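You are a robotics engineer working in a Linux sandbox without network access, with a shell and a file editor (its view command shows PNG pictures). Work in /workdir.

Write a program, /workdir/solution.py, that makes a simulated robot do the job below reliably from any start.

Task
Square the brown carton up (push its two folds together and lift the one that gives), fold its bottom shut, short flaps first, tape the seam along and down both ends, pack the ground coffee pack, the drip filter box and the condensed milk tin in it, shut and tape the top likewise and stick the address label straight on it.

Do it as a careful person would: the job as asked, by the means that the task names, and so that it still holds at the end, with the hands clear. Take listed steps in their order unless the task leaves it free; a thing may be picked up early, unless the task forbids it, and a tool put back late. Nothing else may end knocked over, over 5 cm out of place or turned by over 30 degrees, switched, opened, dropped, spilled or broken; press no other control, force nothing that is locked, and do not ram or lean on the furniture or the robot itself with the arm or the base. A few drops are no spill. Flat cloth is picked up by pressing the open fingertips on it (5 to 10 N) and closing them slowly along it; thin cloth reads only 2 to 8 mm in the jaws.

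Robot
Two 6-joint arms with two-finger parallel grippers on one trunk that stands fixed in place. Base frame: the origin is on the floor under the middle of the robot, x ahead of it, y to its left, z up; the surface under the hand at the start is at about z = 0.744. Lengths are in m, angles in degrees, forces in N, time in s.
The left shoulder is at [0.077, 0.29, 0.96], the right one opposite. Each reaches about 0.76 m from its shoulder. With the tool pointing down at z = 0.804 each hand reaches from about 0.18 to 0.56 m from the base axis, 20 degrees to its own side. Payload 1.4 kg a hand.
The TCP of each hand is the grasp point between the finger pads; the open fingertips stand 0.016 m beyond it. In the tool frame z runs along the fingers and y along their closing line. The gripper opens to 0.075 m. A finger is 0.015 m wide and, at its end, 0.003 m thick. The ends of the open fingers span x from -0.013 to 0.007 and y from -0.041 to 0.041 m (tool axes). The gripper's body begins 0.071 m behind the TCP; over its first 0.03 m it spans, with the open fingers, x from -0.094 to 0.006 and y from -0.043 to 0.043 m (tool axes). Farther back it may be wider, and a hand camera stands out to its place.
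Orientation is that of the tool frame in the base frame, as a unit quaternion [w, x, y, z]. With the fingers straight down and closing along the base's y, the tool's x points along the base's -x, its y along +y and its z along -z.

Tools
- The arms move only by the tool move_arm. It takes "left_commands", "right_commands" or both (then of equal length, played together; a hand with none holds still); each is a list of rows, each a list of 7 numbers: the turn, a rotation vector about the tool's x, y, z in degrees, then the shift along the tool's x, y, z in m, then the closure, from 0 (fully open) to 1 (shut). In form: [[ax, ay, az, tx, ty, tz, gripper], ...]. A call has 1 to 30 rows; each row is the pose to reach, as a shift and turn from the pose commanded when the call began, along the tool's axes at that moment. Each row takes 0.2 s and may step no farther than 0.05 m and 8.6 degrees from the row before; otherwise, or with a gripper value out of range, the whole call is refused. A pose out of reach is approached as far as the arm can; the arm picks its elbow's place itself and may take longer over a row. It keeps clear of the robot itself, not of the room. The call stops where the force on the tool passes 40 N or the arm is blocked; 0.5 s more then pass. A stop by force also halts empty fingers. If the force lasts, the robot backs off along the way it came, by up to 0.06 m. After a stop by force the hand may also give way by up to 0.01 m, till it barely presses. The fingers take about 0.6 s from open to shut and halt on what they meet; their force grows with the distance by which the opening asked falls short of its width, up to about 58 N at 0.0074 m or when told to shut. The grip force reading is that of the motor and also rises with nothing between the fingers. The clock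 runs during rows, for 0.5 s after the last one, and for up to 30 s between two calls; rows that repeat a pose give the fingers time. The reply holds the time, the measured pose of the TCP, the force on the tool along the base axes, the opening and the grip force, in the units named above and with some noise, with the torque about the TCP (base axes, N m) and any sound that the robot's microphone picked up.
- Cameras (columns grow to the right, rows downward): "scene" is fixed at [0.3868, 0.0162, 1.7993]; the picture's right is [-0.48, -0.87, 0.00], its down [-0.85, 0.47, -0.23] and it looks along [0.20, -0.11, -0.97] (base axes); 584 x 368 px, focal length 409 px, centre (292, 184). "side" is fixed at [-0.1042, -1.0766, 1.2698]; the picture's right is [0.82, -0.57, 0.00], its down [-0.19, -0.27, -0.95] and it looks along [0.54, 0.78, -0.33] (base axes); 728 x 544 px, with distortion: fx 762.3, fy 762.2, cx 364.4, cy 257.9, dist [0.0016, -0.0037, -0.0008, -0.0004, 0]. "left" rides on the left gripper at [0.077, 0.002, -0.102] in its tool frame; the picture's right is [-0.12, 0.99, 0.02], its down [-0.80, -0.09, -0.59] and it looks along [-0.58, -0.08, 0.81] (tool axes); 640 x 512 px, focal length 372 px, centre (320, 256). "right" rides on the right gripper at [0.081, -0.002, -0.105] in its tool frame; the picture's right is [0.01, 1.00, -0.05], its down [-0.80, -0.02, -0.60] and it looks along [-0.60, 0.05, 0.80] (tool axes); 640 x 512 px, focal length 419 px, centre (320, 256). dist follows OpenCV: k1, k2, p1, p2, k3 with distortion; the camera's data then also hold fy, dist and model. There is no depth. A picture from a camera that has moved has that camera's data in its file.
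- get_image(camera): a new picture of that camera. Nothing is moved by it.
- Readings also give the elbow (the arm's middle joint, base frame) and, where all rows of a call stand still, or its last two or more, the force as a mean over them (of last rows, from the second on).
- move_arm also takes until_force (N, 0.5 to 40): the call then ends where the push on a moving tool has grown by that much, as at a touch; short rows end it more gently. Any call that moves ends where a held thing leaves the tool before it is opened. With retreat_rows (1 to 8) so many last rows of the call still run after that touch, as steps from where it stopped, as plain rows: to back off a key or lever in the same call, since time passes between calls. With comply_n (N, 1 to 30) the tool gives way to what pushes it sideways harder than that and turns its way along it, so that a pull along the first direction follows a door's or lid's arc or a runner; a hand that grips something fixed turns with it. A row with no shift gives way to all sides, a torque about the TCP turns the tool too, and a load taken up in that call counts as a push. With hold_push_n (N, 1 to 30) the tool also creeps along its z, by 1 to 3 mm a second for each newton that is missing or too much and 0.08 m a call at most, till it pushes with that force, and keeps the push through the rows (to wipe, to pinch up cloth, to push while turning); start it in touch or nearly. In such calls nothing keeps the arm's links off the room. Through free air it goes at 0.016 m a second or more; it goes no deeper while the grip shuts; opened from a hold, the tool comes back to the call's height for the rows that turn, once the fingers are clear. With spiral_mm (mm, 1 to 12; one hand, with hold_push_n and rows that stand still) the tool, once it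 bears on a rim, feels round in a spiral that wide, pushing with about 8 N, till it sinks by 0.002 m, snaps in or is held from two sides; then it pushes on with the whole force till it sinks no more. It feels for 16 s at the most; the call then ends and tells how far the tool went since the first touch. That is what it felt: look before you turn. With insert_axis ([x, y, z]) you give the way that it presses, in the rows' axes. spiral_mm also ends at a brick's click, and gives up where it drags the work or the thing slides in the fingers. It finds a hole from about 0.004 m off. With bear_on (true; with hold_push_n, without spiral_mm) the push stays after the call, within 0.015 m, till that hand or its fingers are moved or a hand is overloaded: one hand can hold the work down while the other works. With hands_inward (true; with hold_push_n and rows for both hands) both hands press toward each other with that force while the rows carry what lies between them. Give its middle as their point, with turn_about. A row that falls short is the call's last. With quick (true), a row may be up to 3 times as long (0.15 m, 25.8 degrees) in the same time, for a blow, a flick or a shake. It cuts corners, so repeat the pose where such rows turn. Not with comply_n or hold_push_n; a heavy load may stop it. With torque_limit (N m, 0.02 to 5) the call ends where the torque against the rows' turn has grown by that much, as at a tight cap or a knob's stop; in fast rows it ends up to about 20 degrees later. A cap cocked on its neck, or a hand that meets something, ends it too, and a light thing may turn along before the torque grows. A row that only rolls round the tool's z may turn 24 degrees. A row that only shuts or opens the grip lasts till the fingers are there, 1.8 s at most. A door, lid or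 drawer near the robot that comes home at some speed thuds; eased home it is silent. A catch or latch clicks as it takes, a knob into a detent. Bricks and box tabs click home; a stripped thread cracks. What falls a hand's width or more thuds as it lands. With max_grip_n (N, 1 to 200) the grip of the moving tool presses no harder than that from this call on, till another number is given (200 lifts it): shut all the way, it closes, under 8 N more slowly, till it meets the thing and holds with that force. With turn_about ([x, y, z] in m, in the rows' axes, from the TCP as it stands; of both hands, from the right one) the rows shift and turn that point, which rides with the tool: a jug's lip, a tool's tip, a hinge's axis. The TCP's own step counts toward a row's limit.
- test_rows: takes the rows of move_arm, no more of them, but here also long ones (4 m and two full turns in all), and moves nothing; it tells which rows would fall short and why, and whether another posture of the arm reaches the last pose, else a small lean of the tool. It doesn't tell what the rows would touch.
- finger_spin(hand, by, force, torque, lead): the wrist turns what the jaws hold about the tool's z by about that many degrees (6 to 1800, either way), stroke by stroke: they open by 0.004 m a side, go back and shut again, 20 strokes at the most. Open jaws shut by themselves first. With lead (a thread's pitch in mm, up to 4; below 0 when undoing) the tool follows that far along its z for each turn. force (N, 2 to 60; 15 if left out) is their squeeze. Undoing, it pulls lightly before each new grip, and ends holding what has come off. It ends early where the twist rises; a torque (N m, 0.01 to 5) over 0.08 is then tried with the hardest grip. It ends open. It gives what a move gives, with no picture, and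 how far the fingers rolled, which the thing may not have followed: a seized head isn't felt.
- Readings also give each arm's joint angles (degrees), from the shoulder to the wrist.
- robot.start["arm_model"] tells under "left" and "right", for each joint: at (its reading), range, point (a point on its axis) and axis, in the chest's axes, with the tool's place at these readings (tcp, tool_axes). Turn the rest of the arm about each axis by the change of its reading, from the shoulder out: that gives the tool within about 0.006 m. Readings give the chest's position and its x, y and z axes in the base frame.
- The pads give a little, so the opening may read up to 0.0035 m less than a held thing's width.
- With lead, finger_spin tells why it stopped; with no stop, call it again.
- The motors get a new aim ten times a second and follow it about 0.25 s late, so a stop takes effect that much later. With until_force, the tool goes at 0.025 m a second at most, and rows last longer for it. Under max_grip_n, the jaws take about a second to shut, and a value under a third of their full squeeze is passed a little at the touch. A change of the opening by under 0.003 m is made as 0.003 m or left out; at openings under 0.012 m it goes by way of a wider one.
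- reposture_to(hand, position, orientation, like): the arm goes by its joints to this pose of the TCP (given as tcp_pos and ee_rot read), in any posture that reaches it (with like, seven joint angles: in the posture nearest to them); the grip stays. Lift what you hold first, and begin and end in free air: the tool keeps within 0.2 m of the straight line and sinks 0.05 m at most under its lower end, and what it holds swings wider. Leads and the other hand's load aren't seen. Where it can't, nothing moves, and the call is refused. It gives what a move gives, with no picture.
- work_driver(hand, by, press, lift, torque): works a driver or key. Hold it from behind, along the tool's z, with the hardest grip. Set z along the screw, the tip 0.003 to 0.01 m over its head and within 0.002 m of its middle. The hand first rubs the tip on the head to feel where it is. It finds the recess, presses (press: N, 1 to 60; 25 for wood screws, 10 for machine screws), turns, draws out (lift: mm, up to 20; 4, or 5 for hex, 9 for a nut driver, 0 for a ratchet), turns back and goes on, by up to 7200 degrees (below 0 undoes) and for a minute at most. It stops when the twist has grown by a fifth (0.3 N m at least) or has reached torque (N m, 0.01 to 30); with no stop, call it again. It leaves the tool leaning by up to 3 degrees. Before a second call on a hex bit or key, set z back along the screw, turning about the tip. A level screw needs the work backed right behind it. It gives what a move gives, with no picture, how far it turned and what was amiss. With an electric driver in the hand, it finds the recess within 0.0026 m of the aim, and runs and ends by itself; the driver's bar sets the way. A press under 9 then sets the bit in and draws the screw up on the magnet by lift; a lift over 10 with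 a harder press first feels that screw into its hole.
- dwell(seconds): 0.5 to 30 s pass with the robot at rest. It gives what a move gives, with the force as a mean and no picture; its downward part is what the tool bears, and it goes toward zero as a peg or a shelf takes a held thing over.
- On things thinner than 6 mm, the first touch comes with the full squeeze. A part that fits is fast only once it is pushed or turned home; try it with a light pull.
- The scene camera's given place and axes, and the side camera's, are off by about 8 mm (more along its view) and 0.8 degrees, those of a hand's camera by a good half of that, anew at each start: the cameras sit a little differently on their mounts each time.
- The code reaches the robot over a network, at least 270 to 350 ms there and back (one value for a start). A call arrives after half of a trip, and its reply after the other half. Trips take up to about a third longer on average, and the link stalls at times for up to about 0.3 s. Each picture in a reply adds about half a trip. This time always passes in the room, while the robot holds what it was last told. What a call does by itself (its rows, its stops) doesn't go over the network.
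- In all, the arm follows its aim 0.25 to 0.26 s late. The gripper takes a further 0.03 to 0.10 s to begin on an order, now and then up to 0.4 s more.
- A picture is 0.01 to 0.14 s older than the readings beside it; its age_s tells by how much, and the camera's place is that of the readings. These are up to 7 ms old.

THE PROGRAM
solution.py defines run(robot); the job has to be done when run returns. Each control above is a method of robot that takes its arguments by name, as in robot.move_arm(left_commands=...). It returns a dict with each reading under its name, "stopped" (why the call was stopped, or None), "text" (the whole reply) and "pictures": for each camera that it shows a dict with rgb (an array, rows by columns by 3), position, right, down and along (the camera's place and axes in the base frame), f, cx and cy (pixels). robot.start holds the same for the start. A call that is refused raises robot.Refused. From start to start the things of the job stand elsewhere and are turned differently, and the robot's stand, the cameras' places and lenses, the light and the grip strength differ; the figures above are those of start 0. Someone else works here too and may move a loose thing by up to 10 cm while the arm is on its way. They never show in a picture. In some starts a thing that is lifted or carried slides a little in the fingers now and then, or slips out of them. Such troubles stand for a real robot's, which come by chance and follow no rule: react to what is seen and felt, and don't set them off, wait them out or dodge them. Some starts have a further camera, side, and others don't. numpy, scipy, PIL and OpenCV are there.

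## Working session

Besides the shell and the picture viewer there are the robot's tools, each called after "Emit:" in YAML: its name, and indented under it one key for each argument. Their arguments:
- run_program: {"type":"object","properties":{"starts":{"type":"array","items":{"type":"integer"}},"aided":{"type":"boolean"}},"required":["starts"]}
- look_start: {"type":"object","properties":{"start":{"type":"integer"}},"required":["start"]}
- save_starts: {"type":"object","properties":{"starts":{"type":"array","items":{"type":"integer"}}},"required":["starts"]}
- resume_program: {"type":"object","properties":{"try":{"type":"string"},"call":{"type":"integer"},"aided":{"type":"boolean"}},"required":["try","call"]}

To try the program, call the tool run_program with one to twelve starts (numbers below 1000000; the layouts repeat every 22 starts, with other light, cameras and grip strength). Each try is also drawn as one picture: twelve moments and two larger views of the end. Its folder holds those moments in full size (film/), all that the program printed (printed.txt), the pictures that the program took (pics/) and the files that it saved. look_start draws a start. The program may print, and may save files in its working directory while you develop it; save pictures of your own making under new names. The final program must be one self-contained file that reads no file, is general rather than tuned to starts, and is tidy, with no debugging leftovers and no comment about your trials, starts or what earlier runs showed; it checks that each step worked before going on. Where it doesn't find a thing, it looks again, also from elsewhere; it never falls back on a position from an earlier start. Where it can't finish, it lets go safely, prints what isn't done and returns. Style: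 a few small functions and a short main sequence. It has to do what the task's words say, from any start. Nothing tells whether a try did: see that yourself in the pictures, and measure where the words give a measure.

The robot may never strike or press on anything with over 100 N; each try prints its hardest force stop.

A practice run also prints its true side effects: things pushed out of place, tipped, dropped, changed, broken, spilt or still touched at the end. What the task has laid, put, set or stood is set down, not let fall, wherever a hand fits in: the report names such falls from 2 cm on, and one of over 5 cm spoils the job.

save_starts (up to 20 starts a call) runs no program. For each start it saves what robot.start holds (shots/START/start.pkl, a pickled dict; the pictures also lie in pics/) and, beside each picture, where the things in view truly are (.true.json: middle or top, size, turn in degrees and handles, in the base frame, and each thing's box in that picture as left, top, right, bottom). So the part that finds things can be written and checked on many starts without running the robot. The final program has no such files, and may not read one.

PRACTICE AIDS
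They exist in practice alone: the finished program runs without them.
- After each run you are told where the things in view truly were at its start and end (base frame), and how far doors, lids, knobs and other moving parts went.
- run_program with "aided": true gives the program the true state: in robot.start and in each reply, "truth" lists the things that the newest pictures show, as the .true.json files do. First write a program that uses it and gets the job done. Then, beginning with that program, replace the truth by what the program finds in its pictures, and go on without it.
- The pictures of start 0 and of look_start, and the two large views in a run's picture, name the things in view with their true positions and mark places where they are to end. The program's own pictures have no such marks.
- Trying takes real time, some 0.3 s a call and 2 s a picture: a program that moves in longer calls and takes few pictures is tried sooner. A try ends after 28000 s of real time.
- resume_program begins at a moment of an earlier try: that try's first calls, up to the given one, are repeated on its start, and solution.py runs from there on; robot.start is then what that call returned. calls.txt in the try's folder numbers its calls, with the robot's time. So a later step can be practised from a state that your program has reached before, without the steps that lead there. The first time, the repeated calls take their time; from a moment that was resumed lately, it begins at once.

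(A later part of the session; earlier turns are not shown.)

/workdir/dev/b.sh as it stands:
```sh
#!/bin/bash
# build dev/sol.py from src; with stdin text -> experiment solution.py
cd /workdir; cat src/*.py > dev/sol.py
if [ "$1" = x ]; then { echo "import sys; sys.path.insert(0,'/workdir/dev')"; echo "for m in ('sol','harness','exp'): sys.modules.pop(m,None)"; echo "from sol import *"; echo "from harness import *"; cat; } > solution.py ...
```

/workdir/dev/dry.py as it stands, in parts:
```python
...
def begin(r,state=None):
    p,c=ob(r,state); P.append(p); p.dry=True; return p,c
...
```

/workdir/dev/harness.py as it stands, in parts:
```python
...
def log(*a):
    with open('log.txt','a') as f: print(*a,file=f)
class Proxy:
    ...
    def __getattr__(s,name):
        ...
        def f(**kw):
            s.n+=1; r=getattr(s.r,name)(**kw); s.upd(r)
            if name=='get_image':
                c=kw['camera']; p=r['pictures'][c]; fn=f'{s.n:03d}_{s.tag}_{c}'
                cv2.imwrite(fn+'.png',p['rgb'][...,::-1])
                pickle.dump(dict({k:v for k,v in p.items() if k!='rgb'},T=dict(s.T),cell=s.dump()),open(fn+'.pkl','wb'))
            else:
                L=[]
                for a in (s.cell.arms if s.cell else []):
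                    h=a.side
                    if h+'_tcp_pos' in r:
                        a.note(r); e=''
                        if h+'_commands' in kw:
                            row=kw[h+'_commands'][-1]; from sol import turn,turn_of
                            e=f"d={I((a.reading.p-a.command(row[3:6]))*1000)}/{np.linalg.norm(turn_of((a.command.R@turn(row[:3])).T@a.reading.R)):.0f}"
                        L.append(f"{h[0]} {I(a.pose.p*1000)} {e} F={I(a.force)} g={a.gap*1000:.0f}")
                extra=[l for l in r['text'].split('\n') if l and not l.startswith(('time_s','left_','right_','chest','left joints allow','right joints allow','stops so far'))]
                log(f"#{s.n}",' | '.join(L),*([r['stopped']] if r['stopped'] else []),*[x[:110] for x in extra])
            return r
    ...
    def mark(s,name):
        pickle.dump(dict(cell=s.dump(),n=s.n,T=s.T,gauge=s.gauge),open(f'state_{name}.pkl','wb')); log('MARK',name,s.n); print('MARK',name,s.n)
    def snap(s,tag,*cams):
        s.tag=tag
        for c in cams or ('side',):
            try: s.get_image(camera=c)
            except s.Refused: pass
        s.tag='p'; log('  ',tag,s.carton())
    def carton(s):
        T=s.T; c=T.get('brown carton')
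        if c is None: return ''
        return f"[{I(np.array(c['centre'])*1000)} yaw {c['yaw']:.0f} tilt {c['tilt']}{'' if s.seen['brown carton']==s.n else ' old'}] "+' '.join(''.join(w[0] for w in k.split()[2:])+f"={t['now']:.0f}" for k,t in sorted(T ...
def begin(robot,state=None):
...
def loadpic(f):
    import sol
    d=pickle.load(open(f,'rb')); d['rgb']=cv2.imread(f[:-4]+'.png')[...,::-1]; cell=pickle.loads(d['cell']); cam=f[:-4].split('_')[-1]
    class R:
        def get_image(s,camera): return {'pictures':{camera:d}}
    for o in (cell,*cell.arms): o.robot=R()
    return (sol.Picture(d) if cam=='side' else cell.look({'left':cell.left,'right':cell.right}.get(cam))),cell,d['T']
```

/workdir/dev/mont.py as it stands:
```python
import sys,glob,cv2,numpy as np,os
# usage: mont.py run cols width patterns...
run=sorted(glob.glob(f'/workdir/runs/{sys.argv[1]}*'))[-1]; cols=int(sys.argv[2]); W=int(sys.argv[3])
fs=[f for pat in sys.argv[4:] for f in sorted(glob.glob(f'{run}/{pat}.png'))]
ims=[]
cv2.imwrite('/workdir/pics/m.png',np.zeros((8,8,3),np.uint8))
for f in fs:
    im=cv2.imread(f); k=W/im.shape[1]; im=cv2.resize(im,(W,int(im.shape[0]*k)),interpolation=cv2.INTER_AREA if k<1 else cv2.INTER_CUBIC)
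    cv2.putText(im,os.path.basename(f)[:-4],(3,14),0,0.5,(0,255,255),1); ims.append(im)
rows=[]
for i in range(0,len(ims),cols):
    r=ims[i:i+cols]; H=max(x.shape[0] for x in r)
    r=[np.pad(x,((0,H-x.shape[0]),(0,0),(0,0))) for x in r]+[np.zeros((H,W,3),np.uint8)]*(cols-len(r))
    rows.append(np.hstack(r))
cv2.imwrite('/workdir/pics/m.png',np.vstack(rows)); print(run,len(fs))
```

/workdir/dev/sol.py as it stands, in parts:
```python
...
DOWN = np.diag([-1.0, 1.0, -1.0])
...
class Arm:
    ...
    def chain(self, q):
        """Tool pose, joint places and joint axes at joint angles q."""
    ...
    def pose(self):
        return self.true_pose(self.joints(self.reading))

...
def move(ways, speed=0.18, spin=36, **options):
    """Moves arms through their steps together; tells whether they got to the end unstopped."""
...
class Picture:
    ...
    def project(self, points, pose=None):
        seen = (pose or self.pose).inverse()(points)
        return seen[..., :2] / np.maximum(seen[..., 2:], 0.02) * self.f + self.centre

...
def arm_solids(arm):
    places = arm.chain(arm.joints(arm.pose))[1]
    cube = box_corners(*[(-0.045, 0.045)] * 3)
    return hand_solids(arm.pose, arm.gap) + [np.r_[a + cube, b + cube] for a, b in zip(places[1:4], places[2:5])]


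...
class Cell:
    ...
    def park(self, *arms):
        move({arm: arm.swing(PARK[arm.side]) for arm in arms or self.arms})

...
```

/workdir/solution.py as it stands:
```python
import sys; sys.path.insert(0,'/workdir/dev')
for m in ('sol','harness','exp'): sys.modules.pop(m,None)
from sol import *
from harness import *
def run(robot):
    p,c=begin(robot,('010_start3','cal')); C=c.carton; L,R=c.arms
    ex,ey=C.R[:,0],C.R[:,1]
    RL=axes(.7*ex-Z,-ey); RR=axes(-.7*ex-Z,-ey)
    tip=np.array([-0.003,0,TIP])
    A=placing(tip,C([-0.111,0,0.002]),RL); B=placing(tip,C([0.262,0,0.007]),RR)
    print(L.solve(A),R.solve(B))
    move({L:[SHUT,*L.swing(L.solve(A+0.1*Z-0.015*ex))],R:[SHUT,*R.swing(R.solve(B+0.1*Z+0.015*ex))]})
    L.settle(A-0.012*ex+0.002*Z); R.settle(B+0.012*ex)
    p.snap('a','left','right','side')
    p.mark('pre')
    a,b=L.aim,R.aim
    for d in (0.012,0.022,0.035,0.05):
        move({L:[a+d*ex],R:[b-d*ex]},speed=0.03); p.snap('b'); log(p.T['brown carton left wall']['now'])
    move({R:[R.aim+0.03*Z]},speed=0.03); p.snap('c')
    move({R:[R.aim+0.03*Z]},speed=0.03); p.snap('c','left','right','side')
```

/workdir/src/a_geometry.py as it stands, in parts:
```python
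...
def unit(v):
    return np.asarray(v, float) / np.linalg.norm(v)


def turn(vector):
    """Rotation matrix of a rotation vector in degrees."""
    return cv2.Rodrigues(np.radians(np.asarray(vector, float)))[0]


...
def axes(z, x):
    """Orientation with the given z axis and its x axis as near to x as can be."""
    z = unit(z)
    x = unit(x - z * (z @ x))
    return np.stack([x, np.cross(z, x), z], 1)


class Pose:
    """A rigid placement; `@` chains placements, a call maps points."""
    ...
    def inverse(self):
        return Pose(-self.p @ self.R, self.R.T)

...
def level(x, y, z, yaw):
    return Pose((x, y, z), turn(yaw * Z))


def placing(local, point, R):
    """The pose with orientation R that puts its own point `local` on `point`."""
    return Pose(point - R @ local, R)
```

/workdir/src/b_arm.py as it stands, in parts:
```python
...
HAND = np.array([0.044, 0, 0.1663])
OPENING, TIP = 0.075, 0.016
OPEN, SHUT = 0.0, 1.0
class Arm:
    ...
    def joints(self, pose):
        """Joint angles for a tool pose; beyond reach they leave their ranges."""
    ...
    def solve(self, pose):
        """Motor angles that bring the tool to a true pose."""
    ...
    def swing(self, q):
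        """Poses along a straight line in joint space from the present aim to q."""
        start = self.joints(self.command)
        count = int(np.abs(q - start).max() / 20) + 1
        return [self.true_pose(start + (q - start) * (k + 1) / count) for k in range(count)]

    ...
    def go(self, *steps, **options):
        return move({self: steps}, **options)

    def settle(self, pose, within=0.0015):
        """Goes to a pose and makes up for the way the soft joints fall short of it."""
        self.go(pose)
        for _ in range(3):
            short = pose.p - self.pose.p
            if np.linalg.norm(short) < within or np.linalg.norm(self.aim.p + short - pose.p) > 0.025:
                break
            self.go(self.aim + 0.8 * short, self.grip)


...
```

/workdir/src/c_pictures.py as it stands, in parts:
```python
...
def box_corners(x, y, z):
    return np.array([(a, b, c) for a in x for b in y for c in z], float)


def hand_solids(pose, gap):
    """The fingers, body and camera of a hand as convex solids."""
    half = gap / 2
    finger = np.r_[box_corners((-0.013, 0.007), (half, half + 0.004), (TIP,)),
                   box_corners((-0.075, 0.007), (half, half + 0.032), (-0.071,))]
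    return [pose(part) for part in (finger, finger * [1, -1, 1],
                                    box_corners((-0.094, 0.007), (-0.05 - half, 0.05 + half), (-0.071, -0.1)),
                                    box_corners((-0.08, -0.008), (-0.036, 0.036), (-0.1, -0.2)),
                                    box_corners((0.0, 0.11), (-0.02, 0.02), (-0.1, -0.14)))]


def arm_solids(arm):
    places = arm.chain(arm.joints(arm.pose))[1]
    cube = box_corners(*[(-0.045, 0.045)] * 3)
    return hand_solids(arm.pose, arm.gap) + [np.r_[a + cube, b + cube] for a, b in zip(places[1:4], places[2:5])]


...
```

Emit:
resume_program:
  try: "010_start3"
  call: 40
  aided: true

```text
start 3: the program ran to its end; ended at 102 s after 25 calls; force stops 2, the hardest at 76 N; side effects: parcel is still touched; picture: runs/012_start3/film.png
truly, at the start (base frame, m): brown carton middle [0.365, -0.091, 0.751], turned -83.0 degrees; ground coffee pack middle [0.311, 0.262, 0.77], turned -73.0 degrees; brown carton inside top [0.32, -0.096, 0.827], turned -83.0 degrees; drip filter box middle [0.309, 0.133, 0.784], turned -24.0 degrees; condensed milk tin middle [0.382, 0.287, 0.777], turned -39.0 degrees; address label middle [0.615, 0.224, 0.824], turned -56.0 degrees; brown carton left bottom flap middle [0.276, -0.066, 0.757], turned to 0.0 degrees (shut 90.0, open 0.0); brown carton front bottom flap middle [0.276, -0.102, 0.751], turned to 0.0 degrees (shut 90.0, open 0.0); brown carton left wall middle [0.36, -0.056, 0.757], turned to 2.0 degrees (shut 90.0, open 0.0); brown carton left top flap middle [0.445, -0.046, 0.757], turned to 0.0 degrees (shut 90.0, open 0.0); brown carton back bottom flap middle [0.295, -0.251, 0.76], turned to 0.0 degrees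 (shut 90.0, open 0.0); brown carton front top flap middle [0.453, -0.08, 0.751], turned to 0.0 degrees (shut 90.0, open 0.0); brown carton back wall middle [0.383, -0.24, 0.76], turned to 178.0 degrees (shut 90.0, open 0.0); brown carton right bottom flap middle [0.303, -0.285, 0.753], turned to -0.0 degrees (shut 90.0, open 0.0); brown carton right wall middle [0.387, -0.275, 0.753], turned to 2.0 degrees (shut 90.0, open 0.0); brown carton back top flap middle [0.471, -0.229, 0.76], turned to 0.0 degrees (shut 90.0, open 0.0)
truly, at the end (base frame, m): brown carton middle [0.364, -0.089, 0.754], turned -83.0 degrees; ground coffee pack middle [0.311, 0.262, 0.77], turned -73.0 degrees; brown carton inside top [0.32, -0.097, 0.831], turned -83.0 degrees; drip filter box middle [0.301, 0.134, 0.777], turned -29.0 degrees; condensed milk tin middle [0.382, 0.287, 0.777], turned -39.0 degrees; address label middle [0.615, 0.224, 0.824], turned -56.0 degrees; brown carton left wall middle [0.36, -0.054, 0.762], turned to 2.0 degrees (shut 90.0, open 0.0); brown carton right wall middle [0.387, -0.272, 0.751], turned to 2.0 degrees (shut 90.0, open 0.0); brown carton left bottom flap middle [0.276, -0.064, 0.762], turned to 0.0 degrees (shut 90.0, open 0.0); brown carton left top flap middle [0.444, -0.044, 0.762], turned to 0.0 degrees (shut 90.0, open 0.0); brown carton back wall middle [0.383, -0.238, 0.758], turned to 178.0 degrees (shut 90.0, open 0.0); brown carton right bottom flap middle [0.303, -0.283, 0.751], turned to 0.0 degrees (shut 90.0, open 0.0); brown carton right top flap middle [0.471, -0.262, 0.751], turned to 0.0 degrees (shut 90.0, open 0.0); brown carton front bottom flap middle [0.276, -0.099, 0.754], turned to -0.0 degrees (shut 90.0, open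 0.0); brown carton front top flap middle [0.452, -0.078, 0.754], turned to -0.0 degrees (shut 90.0, open 0.0); brown carton back bottom flap middle [0.294, -0.248, 0.758], turned to 0.0 degrees (shut 90.0, open 0.0)
truly, parts that move: brown carton left bottom flap turns from 90 (shut) to 0 (open) degrees: 0 at the start, 0 to 0 on the way, 0 at the end; brown carton front bottom flap turns from 90 (shut) to 0 (open) degrees: 0 at the start, 0 to 0 on the way, -0 at the end; brown carton left wall turns from 90 (shut) to 0 (open) degrees: 2 at the start, 2 to 2 on the way, 2 at the end; brown carton left top flap turns from 90 (shut) to 0 (open) degrees: 0 at the start, 0 to 0 on the way, 0 at the end; brown carton back bottom flap turns from 90 (shut) to 0 (open) degrees: 0 at the start, 0 to 0 on the way, 0 at the end; brown carton front top flap turns from 90 (shut) to 0 (open) degrees: 0 at the start, 0 to 0 on the way, -0 at the end; brown carton back wall turns from 90 (shut) to 0 (open) degrees: 178 at the start, 178 to 178 on the way, 178 at the end; brown carton right bottom flap turns from 90 (shut) to 0 (open) degrees: -0 at the start, -0 to -0 on the way, 0 at the end
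[ 32.46   31.645 127.07  -11.399  64.77   43.913] [-20.058  53.441  84.092  61.079  60.147 -34.94 ]
MARK pre 51
```

```bash
cd /workdir; cat runs/012*/log.txt; python3 dev/mont.py 012 4 480 '*_a_*' '*_b_*' '*_c_*'
```

```text
#41 l 347,45,859 d=0,3,-1/1 F=0,0,1 g=0 | r 393,-378,864 d=-2,-2,-1/1 F=-5,2,0 g=0
#42 l 343,43,777 d=-4,4,13/2 F=2,1,3 g=0 | r 394,-377,864  F=0,1,0 g=0 stopped in row 3 (left hand): the force on the tool passed its limit at 76 N (the readings are from after the stop); the commanded pose is now the measured one stopped in row 3 (left hand): the force on the tool passed its limit at 76 N (the readings are from after the 
#43 l 353,37,773 d=7,-3,9/2 F=5,3,21 g=0 | r 394,-377,864  F=-1,0,0 g=0
#44 l 341,43,757 d=0,1,0/0 F=0,0,1 g=0 | r 394,-377,864  F=0,0,0 g=0
#45 l 343,41,759 d=-3,2,-2/1 F=-1,1,1 g=0 | r 394,-377,864  F=-1,0,0 g=0
#46 l 343,41,759  F=-3,1,0 g=0 | r 385,-370,773 d=-10,3,8/3 F=0,0,4 g=0
#47 l 343,41,759  F=-3,2,0 g=0 | r 390,-370,772 d=-13,6,13/4 F=-5,2,11 g=0
#48 l 343,41,759  F=-1,1,0 g=0 | r 392,-369,773 d=-15,9,20/5 F=-5,1,18 g=0
   a [365,-91,751 yaw -83 tilt 0] bw=178 lw=2 rw=2
MARK pre 51
#52 l 343,30,759 d=-4,3,-2/2 F=-2,2,2 g=0 | r 394,-361,765 d=-11,6,11/4 F=1,-2,10 g=0
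   b [364,-89,752 yaw -83 tilt 1] bw=178 lw=2 rw=2
2.0
#54 l 343,27,756 d=-5,9,-6/3 F=-3,7,6 g=0 | r 394,-357,762 d=-10,-1,9/3 F=4,-8,9 g=0
   b [364,-88,755 yaw -83 tilt 2] bw=178 lw=2 rw=2
2.0
#56 l 342,25,755 d=-7,20,-8/5 F=-1,20,19 g=0 | r 394,-354,762 d=-8,-11,8/3 F=2,-14,17 g=0
   b [364,-88,754 yaw -83 tilt 2] bw=178 lw=2 rw=2
2.0
#58 l 343,26,756 d=-7,36,-9/8 F=3,5,11 g=0 | r 393,-355,764 d=-7,-27,10/5 F=-2,-2,7 g=0 stopped in row 3 (left hand): the force on the tool passed its limit at 44 N (the readings are from after the stop); the commanded pose is now the measured one stopped in row 3 (left hand): the force on the tool passed its limit at 44 N (the readings are from after the 
   b [364,-88,755 yaw -83 tilt 2] bw=178 lw=2 rw=2
2.0
#60 l 343,25,756  F=3,6,11 g=0 | r 392,-355,788 d=-1,0,-6/0 F=2,-1,-2 g=0
   c [364,-89,754 yaw -83 tilt 2] bw=178 lw=2 rw=2
#62 l 343,25,756  F=4,5,11 g=0 | r 392,-355,818 d=-1,0,-6/0 F=0,-1,-2 g=0
   c [364,-89,754 yaw -83 tilt 2] bw=178 lw=2 rw=2
/workdir/runs/012_start3 11
```

View /workdir/pics/m.png

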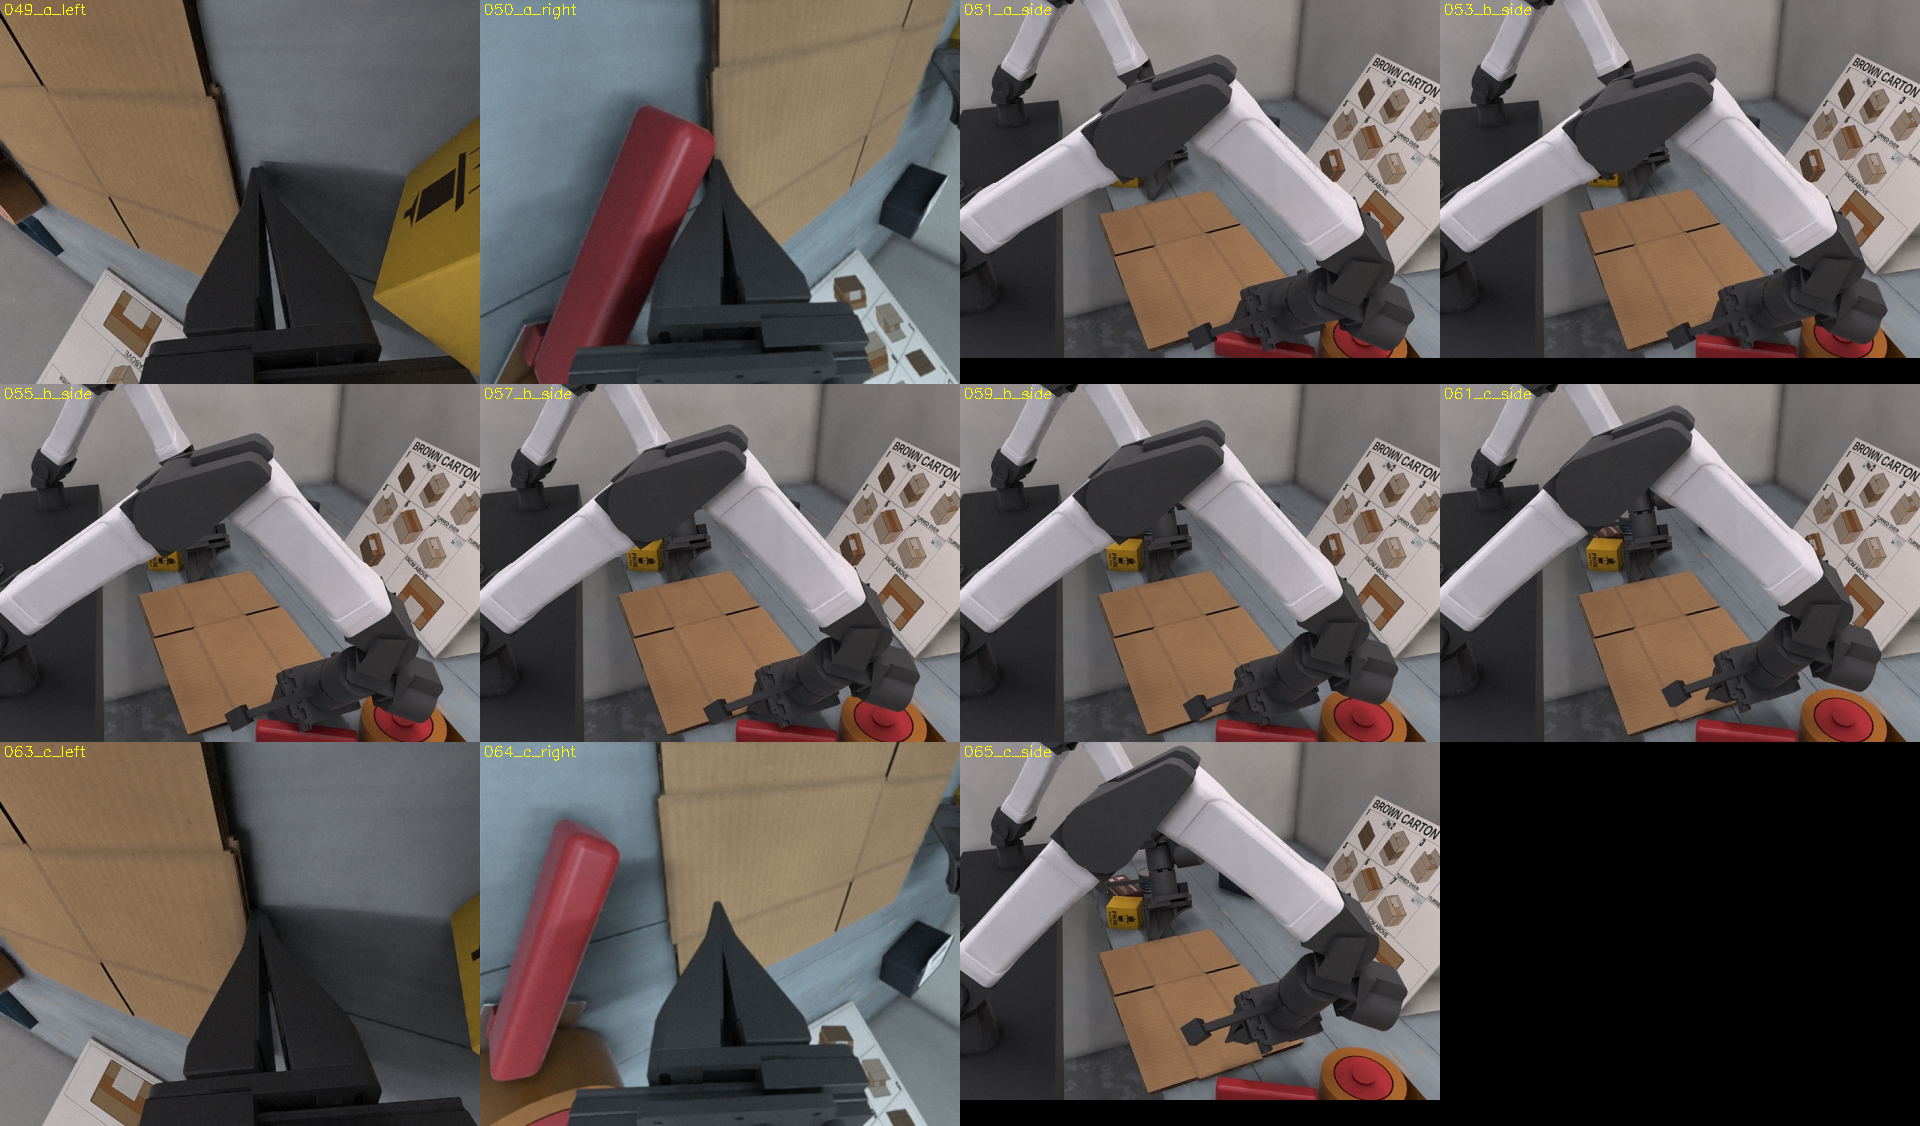

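```bash
cd /workdir; python3 - <<'E'
s=open('dev/harness.py').read()
s=s.replace("""                        L.append(f"{h[0]}""","""                            if not r['stopped']:
                                with open('stiff.txt','a') as fh: print(a.sign,*a.joints(a.command@type(a.command)(row[3:6],turn(row[:3]))),*a.joints(a.reading),*a.force,*r.get(h+'_torque',[0,0,0]),file=fh)
                        if e or name!='move_arm' or np.linalg.norm(a.force)>7: L.append(f"{h[0]}""")
s=s.replace("*([r['stopped']] if r['stopped'] else []),*[x[:110] for x in extra]","*[x[:90] for x in extra]")
s=s.replace("""abs(t['now'])>1 and s.seen.get(k)==s.n)""","""abs(t['now'])>1 and s.seen.get(k)==s.n and 'back wall' not in k and not('right wall' in k and s.seen.get('brown carton left wall')==s.n))""")
open('dev/harness.py','w').write(s)
s=open('src/b_arm.py').read()
s=s.replace('''    def settle(''','''    def fly(self, pose, *steps, **options):
        """Goes to a pose in free air by the shortest way of the joints, then through the steps."""
        return self.go(*self.swing(self.solve(pose))[:-1], pose, *steps, **options)

    def pointing(self, point, lean, camera):
        """Tool orientation that leans from straight down away from the shoulder, its camera side toward `camera`."""
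        outward = unit((point - self.shoulder) * [1, 1, 0])
        return turn(lean * np.cross(outward, Z)) @ axes(-Z, camera)

    def settle(''')
open('src/b_arm.py','w').write(s)
E
dev/b.sh x <<'E'
def run(robot):
    p,c=begin(robot,('010_start3','cal')); C=c.carton; L,R=c.arms
    t=p.T['drip filter box']; P=np.array(t['centre']); G=Pose(P+0.005*Z,turn(t['yaw']*Z)@DOWN)
    L.fly(G+0.1*Z); L.go(G,speed=0.1); L.go(SHUT,max_grip_n=12); Q=Pose([0.48,0.31,G.p[2]],DOWN)
    L.go(G+0.1*Z,Q+0.1*Z,Q+0.02*Z); L.go(Q,OPEN,OPEN,Q+0.1*Z,speed=0.08,max_grip_n=200); c.park(L)
    # drag
    G=Pose(C([0.075,0,0.0127+TIP]),C.R@turn(90*Z)@DOWN)
    R.fly(G+0.08*Z); R.settle(G+0.01*Z); R.go(R.aim-0.014*Z,speed=0.03)
    T=level(0.37,-0.015,c.table,-90)@C.inverse()
    R.go(T@R.aim,speed=0.06,spin=15); p.snap('d'); R.go(R.aim+0.1*Z); c.park(R); p.snap('e','scene','side')
    p.mark('clear')
E
python3 dev/dry.py
```

```text
MARK clear 55
dry ok 55
```

Emit:
resume_program:
  try: "010_start3"
  call: 40
  aided: true

```text
start 3: the program ran to its end; ended at 110 s after 18 calls; force stops 0; side effects: parcel phin broken; picture: runs/013_start3/film.png
truly, at the start (base frame, m): brown carton middle [0.365, -0.091, 0.751], turned -83.0 degrees; ground coffee pack middle [0.311, 0.262, 0.77], turned -73.0 degrees; brown carton inside top [0.32, -0.096, 0.827], turned -83.0 degrees; drip filter box middle [0.309, 0.133, 0.784], turned -24.0 degrees; condensed milk tin middle [0.382, 0.287, 0.777], turned -39.0 degrees; address label middle [0.615, 0.224, 0.824], turned -56.0 degrees; brown carton left bottom flap middle [0.276, -0.066, 0.757], turned to 0.0 degrees (shut 90.0, open 0.0); brown carton front bottom flap middle [0.276, -0.102, 0.751], turned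 to 0.0 degrees (shut 90.0, open 0.0); brown carton left wall middle [0.36, -0.056, 0.757], turned to 2.0 degrees (shut 90.0, open 0.0); brown carton left top flap middle [0.445, -0.046, 0.757], turned to 0.0 degrees (shut 90.0, open 0.0); brown carton back bottom flap middle [0.295, -0.251, 0.76], turned to 0.0 degrees (shut 90.0, open 0.0); brown carton front top flap middle [0.453, -0.08, 0.751], turned to 0.0 degrees (shut 90.0, open 0.0); brown carton back wall middle [0.383, -0.24, 0.76], turned to 178.0 degrees (shut 90.0, open 0.0); brown carton right bottom flap middle [0.303, -0.285, 0.753], turned to -0.0 degrees (shut 90.0, open 0.0); brown carton right wall middle [0.387, -0.275, 0.753], turned to 2.0 degrees (shut 90.0, open 0.0); brown carton back top flap middle [0.471, -0.229, 0.76], turned to 0.0 degrees (shut 90.0, open 0.0)
truly, at the end (base frame, m): brown carton middle [0.364, -0.061, 0.751], turned -84.0 degrees; ground coffee pack middle [0.311, 0.262, 0.77], turned -73.0 degrees; brown carton inside top [0.319, -0.066, 0.827], turned -84.0 degrees; drip filter box middle [0.487, 0.308, 0.784], turned 1.0 degrees; condensed milk tin middle [0.382, 0.287, 0.777], turned -39.0 degrees; address label middle [0.615, 0.224, 0.824], turned -56.0 degrees; brown carton right bottom flap middle [0.299, -0.254, 0.753], turned to -0.0 degrees (shut 90.0, open 0.0); brown carton back bottom flap middle [0.291, -0.22, 0.76], turned to 0.0 degrees (shut 90.0, open 0.0); brown carton right wall middle [0.383, -0.245, 0.753], turned to 2.0 degrees (shut 90.0, open 0.0); brown carton back wall middle [0.38, -0.21, 0.76], turned to 178.0 degrees (shut 90.0, open 0.0)
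truly, parts that move: brown carton left bottom flap turns from 90 (shut) to 0 (open) degrees: 0 at the start, 0 to 0 on the way, 0 at the end; brown carton front bottom flap turns from 90 (shut) to 0 (open) degrees: 0 at the start, 0 to 0 on the way, 0 at the end; brown carton left wall turns from 90 (shut) to 0 (open) degrees: 2 at the start, 2 to 2 on the way, 2 at the end; brown carton left top flap turns from 90 (shut) to 0 (open) degrees: 0 at the start, 0 to 0 on the way, 0 at the end; brown carton back bottom flap turns from 90 (shut) to 0 (open) degrees: 0 at the start, 0 to 0 on the way, 0 at the end; brown carton front top flap turns from 90 (shut) to 0 (open) degrees: 0 at the start, 0 to 0 on the way, 0 at the end; brown carton back wall turns from 90 (shut) to 0 (open) degrees: 178 at the start, 178 to 178 on the way, 178 at the end; brown carton right bottom flap turns from 90 (shut) to 0 (open) degrees: -0 at the start, -0 to -0 on the way, -0 at the end
MARK clear 58
```

```bash
cd /workdir; cat runs/013*/log.txt; tail -3 runs/013*/calls.txt
```

```text
#41 l 308,135,891 d=-1,2,1/1 F=-1,1,0 g=75
#42 l 305,135,792 d=-4,2,2/1 F=0,-1,1 g=75
#43 l 309,133,790 d=0,0,1/0 F=-1,0,0 g=55
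#44 l 477,310,812 d=-3,0,2/1 F=0,-1,0 g=55
#45 l 482,309,885 d=3,-1,-4/0 F=1,0,-2 g=75 heard: crack
#46 l 241,297,1089 d=1,3,0/1 F=0,0,1 g=75
#47 r 371,-164,854 d=-3,1,0/1 F=-3,-1,-1 g=75
#48 r 367,-166,786 d=-7,0,2/1 F=-1,-1,1 g=75
#49 r 377,-164,782 d=-2,2,0/0 F=-4,0,1 g=75
#50 r 376,-165,782 d=-1,2,-1/1 F=3,1,-1 g=75
#51 r 374,-166,783 d=-2,2,-2/1 F=3,2,-2 g=75
#52 r 373,-166,773 d=-2,2,3/1 F=0,-1,2 g=75
#53 r 372,-96,772 d=1,-4,1/2 F=-3,-4,4 g=75
   d [364,-61,751 yaw -84 tilt 0] lw=2
#55 r 377,-90,867 d=6,2,-4/1 F=1,0,-2 g=75
#56 r 216,-357,1109 d=3,-2,-1/1 F=0,0,-1 g=75
   e [364,-61,751 yaw -84 tilt 0] rw=2
MARK clear 58
56 108.7 s move_arm
57 109.1 s get_image
58 109.6 s get_image
```

```bash
cd /workdir
cat >> dev/harness.py <<'E'
def flat_pose(p,c):
    import sol; from util import flat_truth
    t=p.T['brown carton']; return sol.level(*t['centre'][:2],c.table,t['yaw'])
def hold(p,arm,pose,force=(0,0,0),n=1):
    pass
E
dev/b.sh x <<'E'
def run(robot):
    p,c=begin(robot,('013','clear')); C=flat_pose(p,c); L,R=c.arms
    G=Pose(C([0.075,0,0.0127+TIP]),C.R@turn(90*Z)@DOWN)
    R.fly(G+0.08*Z,G+0.01*Z); R.go(G-0.014*Z,speed=0.03)
    T=level(0.37,-0.015,c.table,-90)@C.inverse()
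    R.go(T@R.aim,speed=0.06,spin=15); R.go(R.aim+0.1*Z); p.snap('d')
    C=flat_pose(p,c); ex,ey=C.R[:,0],C.R[:,1]
    p.mark('clear')
    RL=axes(1.3*ex-Z,-ey); RR=axes(-1.3*ex-Z,-ey)
    tip=np.array([-0.003,0,TIP])
    A=placing(tip,C([-0.111,0,0.002]),RL); B=placing(tip,C([0.262,0,0.006]),RR)
    move({L:[SHUT,*L.swing(L.solve(A+0.1*Z-0.015*ex))],R:[SHUT,*R.swing(R.solve(B+0.1*Z+0.015*ex))]})
    move({L:[A-0.012*ex+0.005*Z],R:[B+0.012*ex+0.005*Z]},speed=0.06)
    L.settle(A-0.012*ex); R.settle(B+0.012*ex)
    p.snap('a','left','right','side')
    p.mark('pre')
    a,b=L.aim,R.aim
    for d in (0.012,0.02,0.026,0.032):
        up=max(0,d-0.014)*0.9*Z
        move({L:[a+d*ex+up],R:[b-d*ex+up]},speed=0.03); log(p.carton())
    p.snap('b','left','right','side')
    move({R:[R.aim+0.04*Z-0.003*ex]},speed=0.03); p.snap('c','left','right','side')
E
python3 dev/dry.py
```

```text
MARK clear 63
LIMIT call 64 right rows [12 14] of 15 joint [3]
LIMIT call 65 right rows [0 0] of 8 joint [3]
MARK pre 70
dry ok 81
```

Emit:
resume_program:
  try: "013_start3"
  call: 58
  aided: true

```text
start 3: the program ran to its end; ended at 143 s after 26 calls; force stops 0; side effects: parcel phin broken; the hand isn't clear of parcel; picture: runs/014_start3/film.png
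truly, at the start (base frame, m): brown carton middle [0.365, -0.091, 0.751], turned -83.0 degrees; ground coffee pack middle [0.311, 0.262, 0.77], turned -73.0 degrees; brown carton inside top [0.32, -0.096, 0.827], turned -83.0 degrees; drip filter box middle [0.309, 0.133, 0.784], turned -24.0 degrees; condensed milk tin middle [0.382, 0.287, 0.777], turned -39.0 degrees; address label middle [0.615, 0.224, 0.824], turned -56.0 degrees; brown carton left bottom flap middle [0.276, -0.066, 0.757], turned to 0.0 degrees (shut 90.0, open 0.0); brown carton front bottom flap middle [0.276, -0.102, 0.751], turned to 0.0 degrees (shut 90.0, open 0.0); brown carton left wall middle [0.36, -0.056, 0.757], turned to 2.0 degrees (shut 90.0, open 0.0); brown carton left top flap middle [0.445, -0.046, 0.757], turned to 0.0 degrees (shut 90.0, open 0.0); brown carton back bottom flap middle [0.295, -0.251, 0.76], turned to 0.0 degrees (shut 90.0, open 0.0); brown carton front top flap middle [0.453, -0.08, 0.751], turned to 0.0 degrees (shut 90.0, open 0.0); brown carton back wall middle [0.383, -0.24, 0.76], turned to 178.0 degrees (shut 90.0, open 0.0); brown carton right bottom flap middle [0.303, -0.285, 0.753], turned to -0.0 degrees (shut 90.0, open 0.0); brown carton right wall middle [0.387, -0.275, 0.753], turned to 2.0 degrees (shut 90.0, open 0.0); brown carton back top flap middle [0.471, -0.229, 0.76], turned to 0.0 degrees (shut 90.0, open 0.0)
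truly, at the end (base frame, m): brown carton middle [0.361, -0.036, 0.751], turned -87.0 degrees; ground coffee pack middle [0.311, 0.262, 0.77], turned -73.0 degrees; brown carton inside top [0.316, -0.039, 0.827], turned -87.0 degrees; drip filter box middle [0.487, 0.308, 0.784], turned 1.0 degrees; condensed milk tin middle [0.382, 0.287, 0.777], turned -39.0 degrees; address label middle [0.615, 0.224, 0.824], turned -56.0 degrees; brown carton left wall middle [0.359, -0.001, 0.757], turned to 2.0 degrees (shut 90.0, open 0.0); brown carton right wall middle [0.372, -0.221, 0.753], turned to 2.0 degrees (shut 90.0, open 0.0); brown carton back wall middle [0.37, -0.186, 0.76], turned to 178.0 degrees (shut 90.0, open 0.0); brown carton left bottom flap middle [0.274, -0.006, 0.757], turned to 0.0 degrees (shut 90.0, open 0.0); brown carton right top flap middle [0.456, -0.216, 0.753], turned to -0.0 degrees (shut 90.0, open 0.0); brown carton left top flap middle [0.444, 0.004, 0.757], turned to 0.0 degrees (shut 90.0, open 0.0); brown carton right bottom flap middle [0.287, -0.226, 0.753], turned to -0.0 degrees (shut 90.0, open 0.0); brown carton back top flap middle [0.458, -0.181, 0.76], turned to 0.0 degrees (shut 90.0, open 0.0); brown carton front bottom flap middle [0.272, -0.041, 0.751], turned to 0.1 degrees (shut 90.0, open 0.0); brown carton back bottom flap middle [0.281, -0.191, 0.76], turned to 0.0 degrees (shut 90.0, open 0.0)
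truly, parts that move: brown carton left bottom flap turns from 90 (shut) to 0 (open) degrees: 0 at the start, 0 to 0 on the way, 0 at the end; brown carton front bottom flap turns from 90 (shut) to 0 (open) degrees: 0 at the start, 0 to 0.1 on the way, 0.1 at the end; brown carton left wall turns from 90 (shut) to 0 (open) degrees: 2 at the start, 2 to 2 on the way, 2 at the end; brown carton left top flap turns from 90 (shut) to 0 (open) degrees: 0 at the start, 0 to 0 on the way, 0 at the end; brown carton back bottom flap turns from 90 (shut) to 0 (open) degrees: 0 at the start, 0 to 0 on the way, 0 at the end; brown carton front top flap turns from 90 (shut) to 0 (open) degrees: 0 at the start, 0 to 0 on the way, 0 at the end; brown carton back wall turns from 90 (shut) to 0 (open) degrees: 178 at the start, 178 to 178 on the way, 178 at the end; brown carton right bottom flap turns from 90 (shut) to 0 (open) degrees: -0 at the start, -0 to -0 on the way, -0 at the end
MARK clear 63
MARK pre 73
```

```bash
cd /workdir; cat runs/014*/log.txt; python3 dev/mont.py 014 3 440 '*_a_*' '*_b_*' '*_c_*'
```

```text
#59 r 367,-135,785 d=-5,0,2/1 F=0,1,1 g=75
#60 r 370,-135,770 d=-2,0,10/1 F=0,2,24 g=75
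#61 r 362,-106,773 d=-8,-16,13/5 F=1,-8,24 g=74
#62 r 376,-90,856 d=6,1,-4/1 F=2,0,-1 g=75
   d [361,-33,751 yaw -87 tilt 0] lw=2
MARK clear 63
#64 l 350,108,856 d=-1,2,-1/1 F=-1,0,2 g=0 | r 374,-325,860 d=1,-2,-1/1 F=-4,2,1 g=0
#65 l 349,104,761 d=-2,2,-1/1 F=-2,1,2 g=0 | r 368,-318,773 d=-6,1,7/2 F=-2,1,4 g=0
#66 l 351,104,756 d=0,2,-1/1 F=-2,0,2 g=0
#67 l 351,102,756 d=0,1,-1/1 F=1,0,0 g=0
#68 r 368,-318,772 d=-6,1,11/2 F=-3,0,11 g=0 the right forearm leant on something, up to 7 N
#69 r 369,-318,773 d=-9,2,22/4 F=0,-3,19 g=0 the right forearm leant on something, up to 16 N
#70 r 367,-318,773 d=-14,3,31/7 F=-1,-3,25 g=0 the right forearm leant on something, up to 19 N
   a [361,-33,751 yaw -87 tilt 0] lw=2
MARK pre 73
#74 l 350,90,757 d=-1,1,-1/1 F=-1,2,2 g=0 | r 369,-311,768 d=-11,-2,26/5 F=2,-8,24 g=0 the right forearm leant on something, up to 22 N
[361,-33,751 yaw -87 tilt 0] lw=2
#75 l 349,81,762 d=-3,0,-2/1 F=0,1,-3 g=0 | r 374,-304,766 d=-6,-3,19/3 F=6,-10,25 g=0 the right forearm leant on something, up to 22 N
[361,-36,751 yaw -87 tilt 0] lw=2
#76 l 349,76,767 d=-3,1,-2/1 F=0,0,-3 g=0 | r 375,-296,769 d=-5,0,16/4 F=5,-9,22 g=0 the right forearm leant on something, up to 10 N
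[361,-36,751 yaw -87 tilt 0] lw=2
#77 l 350,70,773 d=-3,1,-1/1 F=3,0,-3 g=0 | r 374,-288,771 d=-6,1,13/4 F=4,-6,15 g=0 the right forearm leant on something, up to 6 N
[361,-36,751 yaw -87 tilt 0] lw=2
   b [361,-36,751 yaw -87 tilt 0] lw=2
#81 r 381,-285,796 d=2,1,-2/0 F=5,-2,-3 g=0
   c [361,-36,751 yaw -87 tilt 0] lw=2
/workdir/runs/014_start3 9
```

View /workdir/pics/m.png

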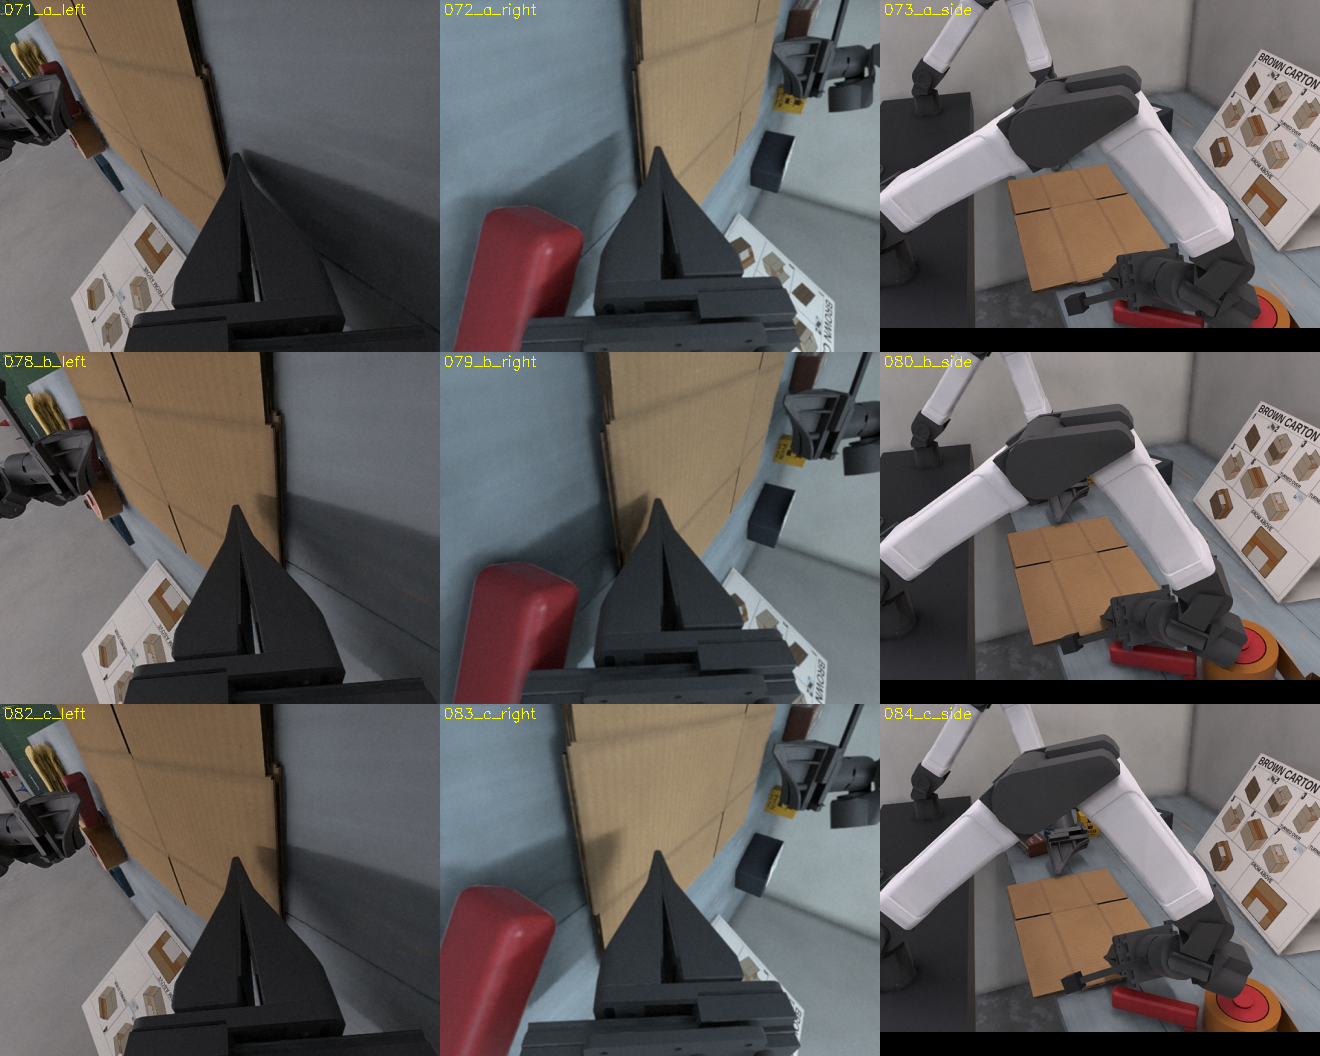

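```bash
cd /workdir; cat > dev/t2.py <<'E'
import sys; sys.path.insert(0,'/workdir/dev')
from sol import *; from harness import *
pic,c,T=loadpic('/workdir/runs/014_start3/084_c_side.pkl')
D=np.concatenate([np.loadtxt(f,ndmin=2) for f in glob.glob('/workdir/runs/*/stiff.txt')])
E=[];Q=[]
for d in D:
    a=c.right if d[0]>0 else c.left; pose,pl,ax=a.chain(d[7:13]); J=np.r_[np.cross(ax,pose.p-pl).T,ax.T]
    Q.append(J.T@d[13:19]); E.append(np.radians(d[7:13]-d[1:7]))
E=np.array(E);Q=np.array(Q)
for j in range(6):
    k=np.polyfit(E[:,j],Q[:,j],1); print(j,k,np.std(Q[:,j]-np.polyval(k,E[:,j])).round(2),np.abs(Q[:,j]).max().round(2),np.median(np.abs(Q[:,j])).round(2))
ims=[]
for f in ('014_start3/084_c_side','012_start3/065_c_side'):
    pic,c,T=loadpic(f'/workdir/runs/{f}.pkl'); im=cv2.resize(cv2.imread(f'/workdir/runs/{f}.png'),None,fx=2,fy=2); im=np.uint8(255*(im/255)**.6)
    for s in arm_solids(c.right)[:5]: cv2.polylines(im,[cv2.convexHull(np.int32(pic.project(s)*2))],True,(0,255,0),1)
    for x in pic.project(c.right.chain(c.right.joints(c.right.pose))[1]): cv2.circle(im,tuple(np.int32(x*2).tolist()),4,(0,0,255),-1)
    ims.append(im[450:,400:1350])
cv2.imwrite('/workdir/pics/m.png',np.hstack(ims))
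E
python3 dev/t2.py
```

```text
0 [155.957  -0.074] 0.57 2.6 0.3
1 [237.518  -0.281] 1.6 8.99 0.49
2 [189.401  -0.069] 1.06 4.68 0.51
3 [19.77  -0.026] 0.52 3.52 0.38
4 [-3.059  0.007] 0.21 0.64 0.13
5 [11.203  0.112] 0.2 0.91 0.06
```

View /workdir/pics/m.png

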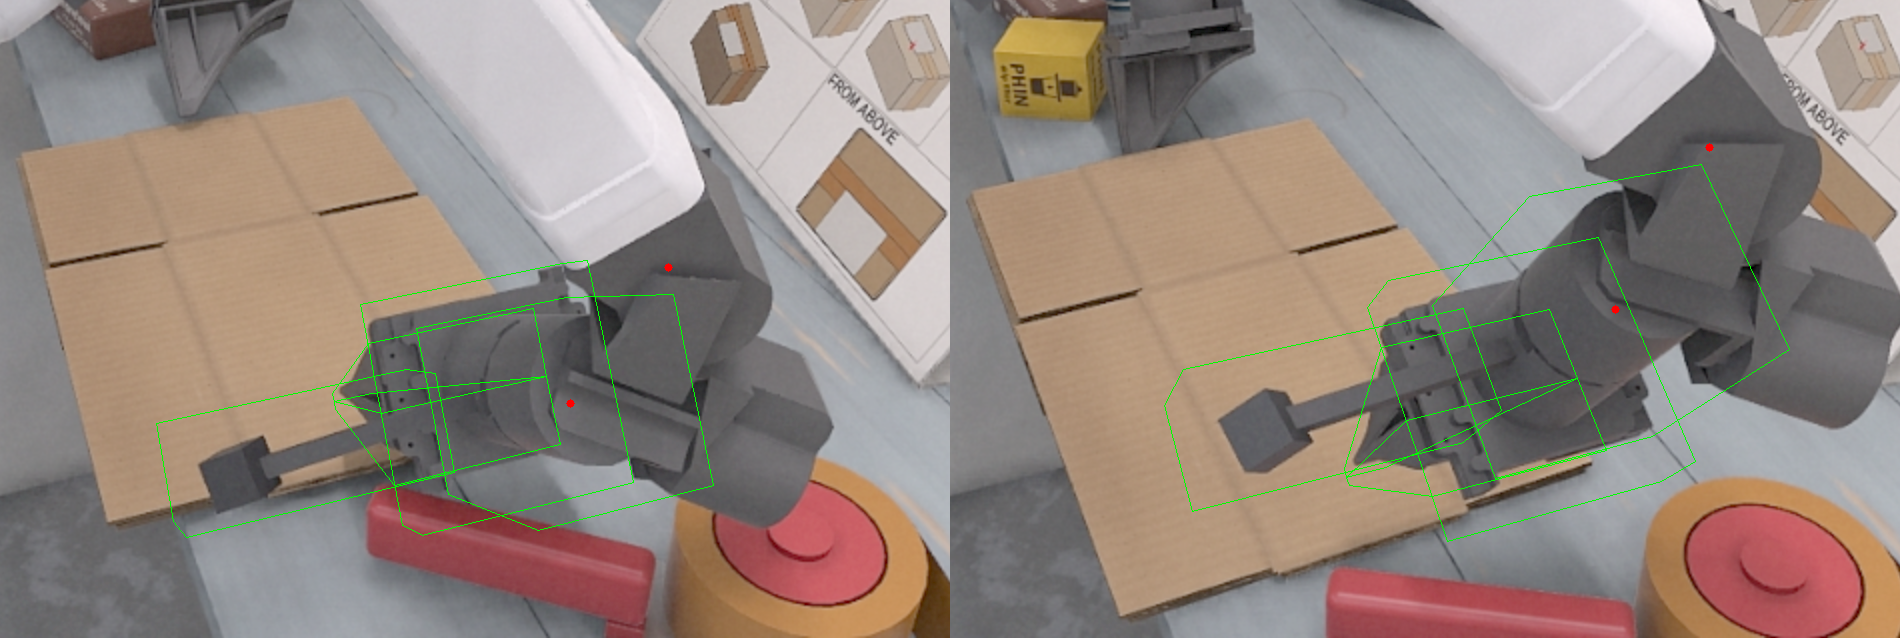

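```bash
cd /workdir; python3 - <<'E'
s=open('src/c_pictures.py').read()
s=s.replace('''box_corners((0.0, 0.11), (-0.02, 0.02), (-0.1, -0.14)))]''','''box_corners((0.0, 0.105), (-0.016, 0.016), (-0.098, -0.135)))]''')
s=s.replace('''    places = arm.chain(arm.joints(arm.pose))[1]
    cube = box_corners(*[(-0.045, 0.045)] * 3)
    return hand_solids(arm.pose, arm.gap) + [np.r_[a + cube, b + cube] for a, b in zip(places[1:4], places[2:5])]
''','''    _, places, directions = arm.chain(arm.joints(arm.pose))
    places[5] -= 0.075 * arm.sign * directions[4]  # the wrist's motor stands out
    cube = box_corners(*[(-0.04, 0.04)] * 3)
    return hand_solids(arm.pose, arm.gap) + [np.r_[a + cube, b + cube] for a, b in zip(places[1:], places[2:])]
''')
open('src/c_pictures.py','w').write(s)
s=open('src/b_arm.py').read()
s=s.replace('''    def settle(''','''    def pressing(self, pose, force):
        """The aim that makes the soft joints press with this force when the fingertips are held at `pose`."""
        q = self.joints(pose)
        _, places, directions = self.chain(q)
        return self.chain(q + np.degrees(np.cross(directions, pose(TIP * Z) - places) @ force / STIFFNESS))[0]

    def settle(''')
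s=s.replace('''OPENING, TIP''','''STIFFNESS = np.array([160, 220, 190, 20, 20, 11])
OPENING, TIP''',1)
open('src/b_arm.py','w').write(s)
E
dev/b.sh x <<'E'
def run(robot):
    p,c=begin(robot,('014','clear')); C=flat_pose(p,c); L,R=c.arms
    ex,ey=C.R[:,0],C.R[:,1]
    RL=axes(.5*ex-Z,-ey); RR=axes(-.5*ex-Z,-ey)
    tip=np.array([-0.003,0,TIP])
    A=placing(tip,C([-0.111,0,0.002]),RL); B=placing(tip,C([0.262,0,0.0065]),RR)
    move({L:[SHUT,*L.swing(L.solve(A+0.1*Z-0.015*ex))],R:[SHUT,*R.swing(R.solve(B+0.1*Z+0.015*ex))]})
    move({L:[A-0.010*ex+0.005*Z],R:[B+0.012*ex+0.005*Z]},speed=0.06)
    L.go(L.pressing(A-0.01*ex-0.003*Z,-15*Z),speed=0.04); R.settle(B+0.012*ex)
    p.snap('a','left','right','side')
    p.mark('pre')
    a=L.pose; b=R.aim
    R.go(b-0.018*ex,speed=0.02); b=R.aim; log(p.carton())
    for F in (5,10,16,22,28):
        move({L:[L.pressing(a,-12*Z+0.7*F*ex)],R:[R.pressing(b,-F*ex)]},speed=0.03); log(p.carton(),I(C.inverse()(L.pose(tip))*1e4),I(C.inverse()(R.pose(tip))*1e4))
    p.snap('b','left','right','side')
    move({R:[R.aim+0.03*Z-0.003*ex]},speed=0.03); p.snap('c','left','right','side')
E
python3 dev/dry.py
```

```text
MARK pre 70
dry ok 83
```

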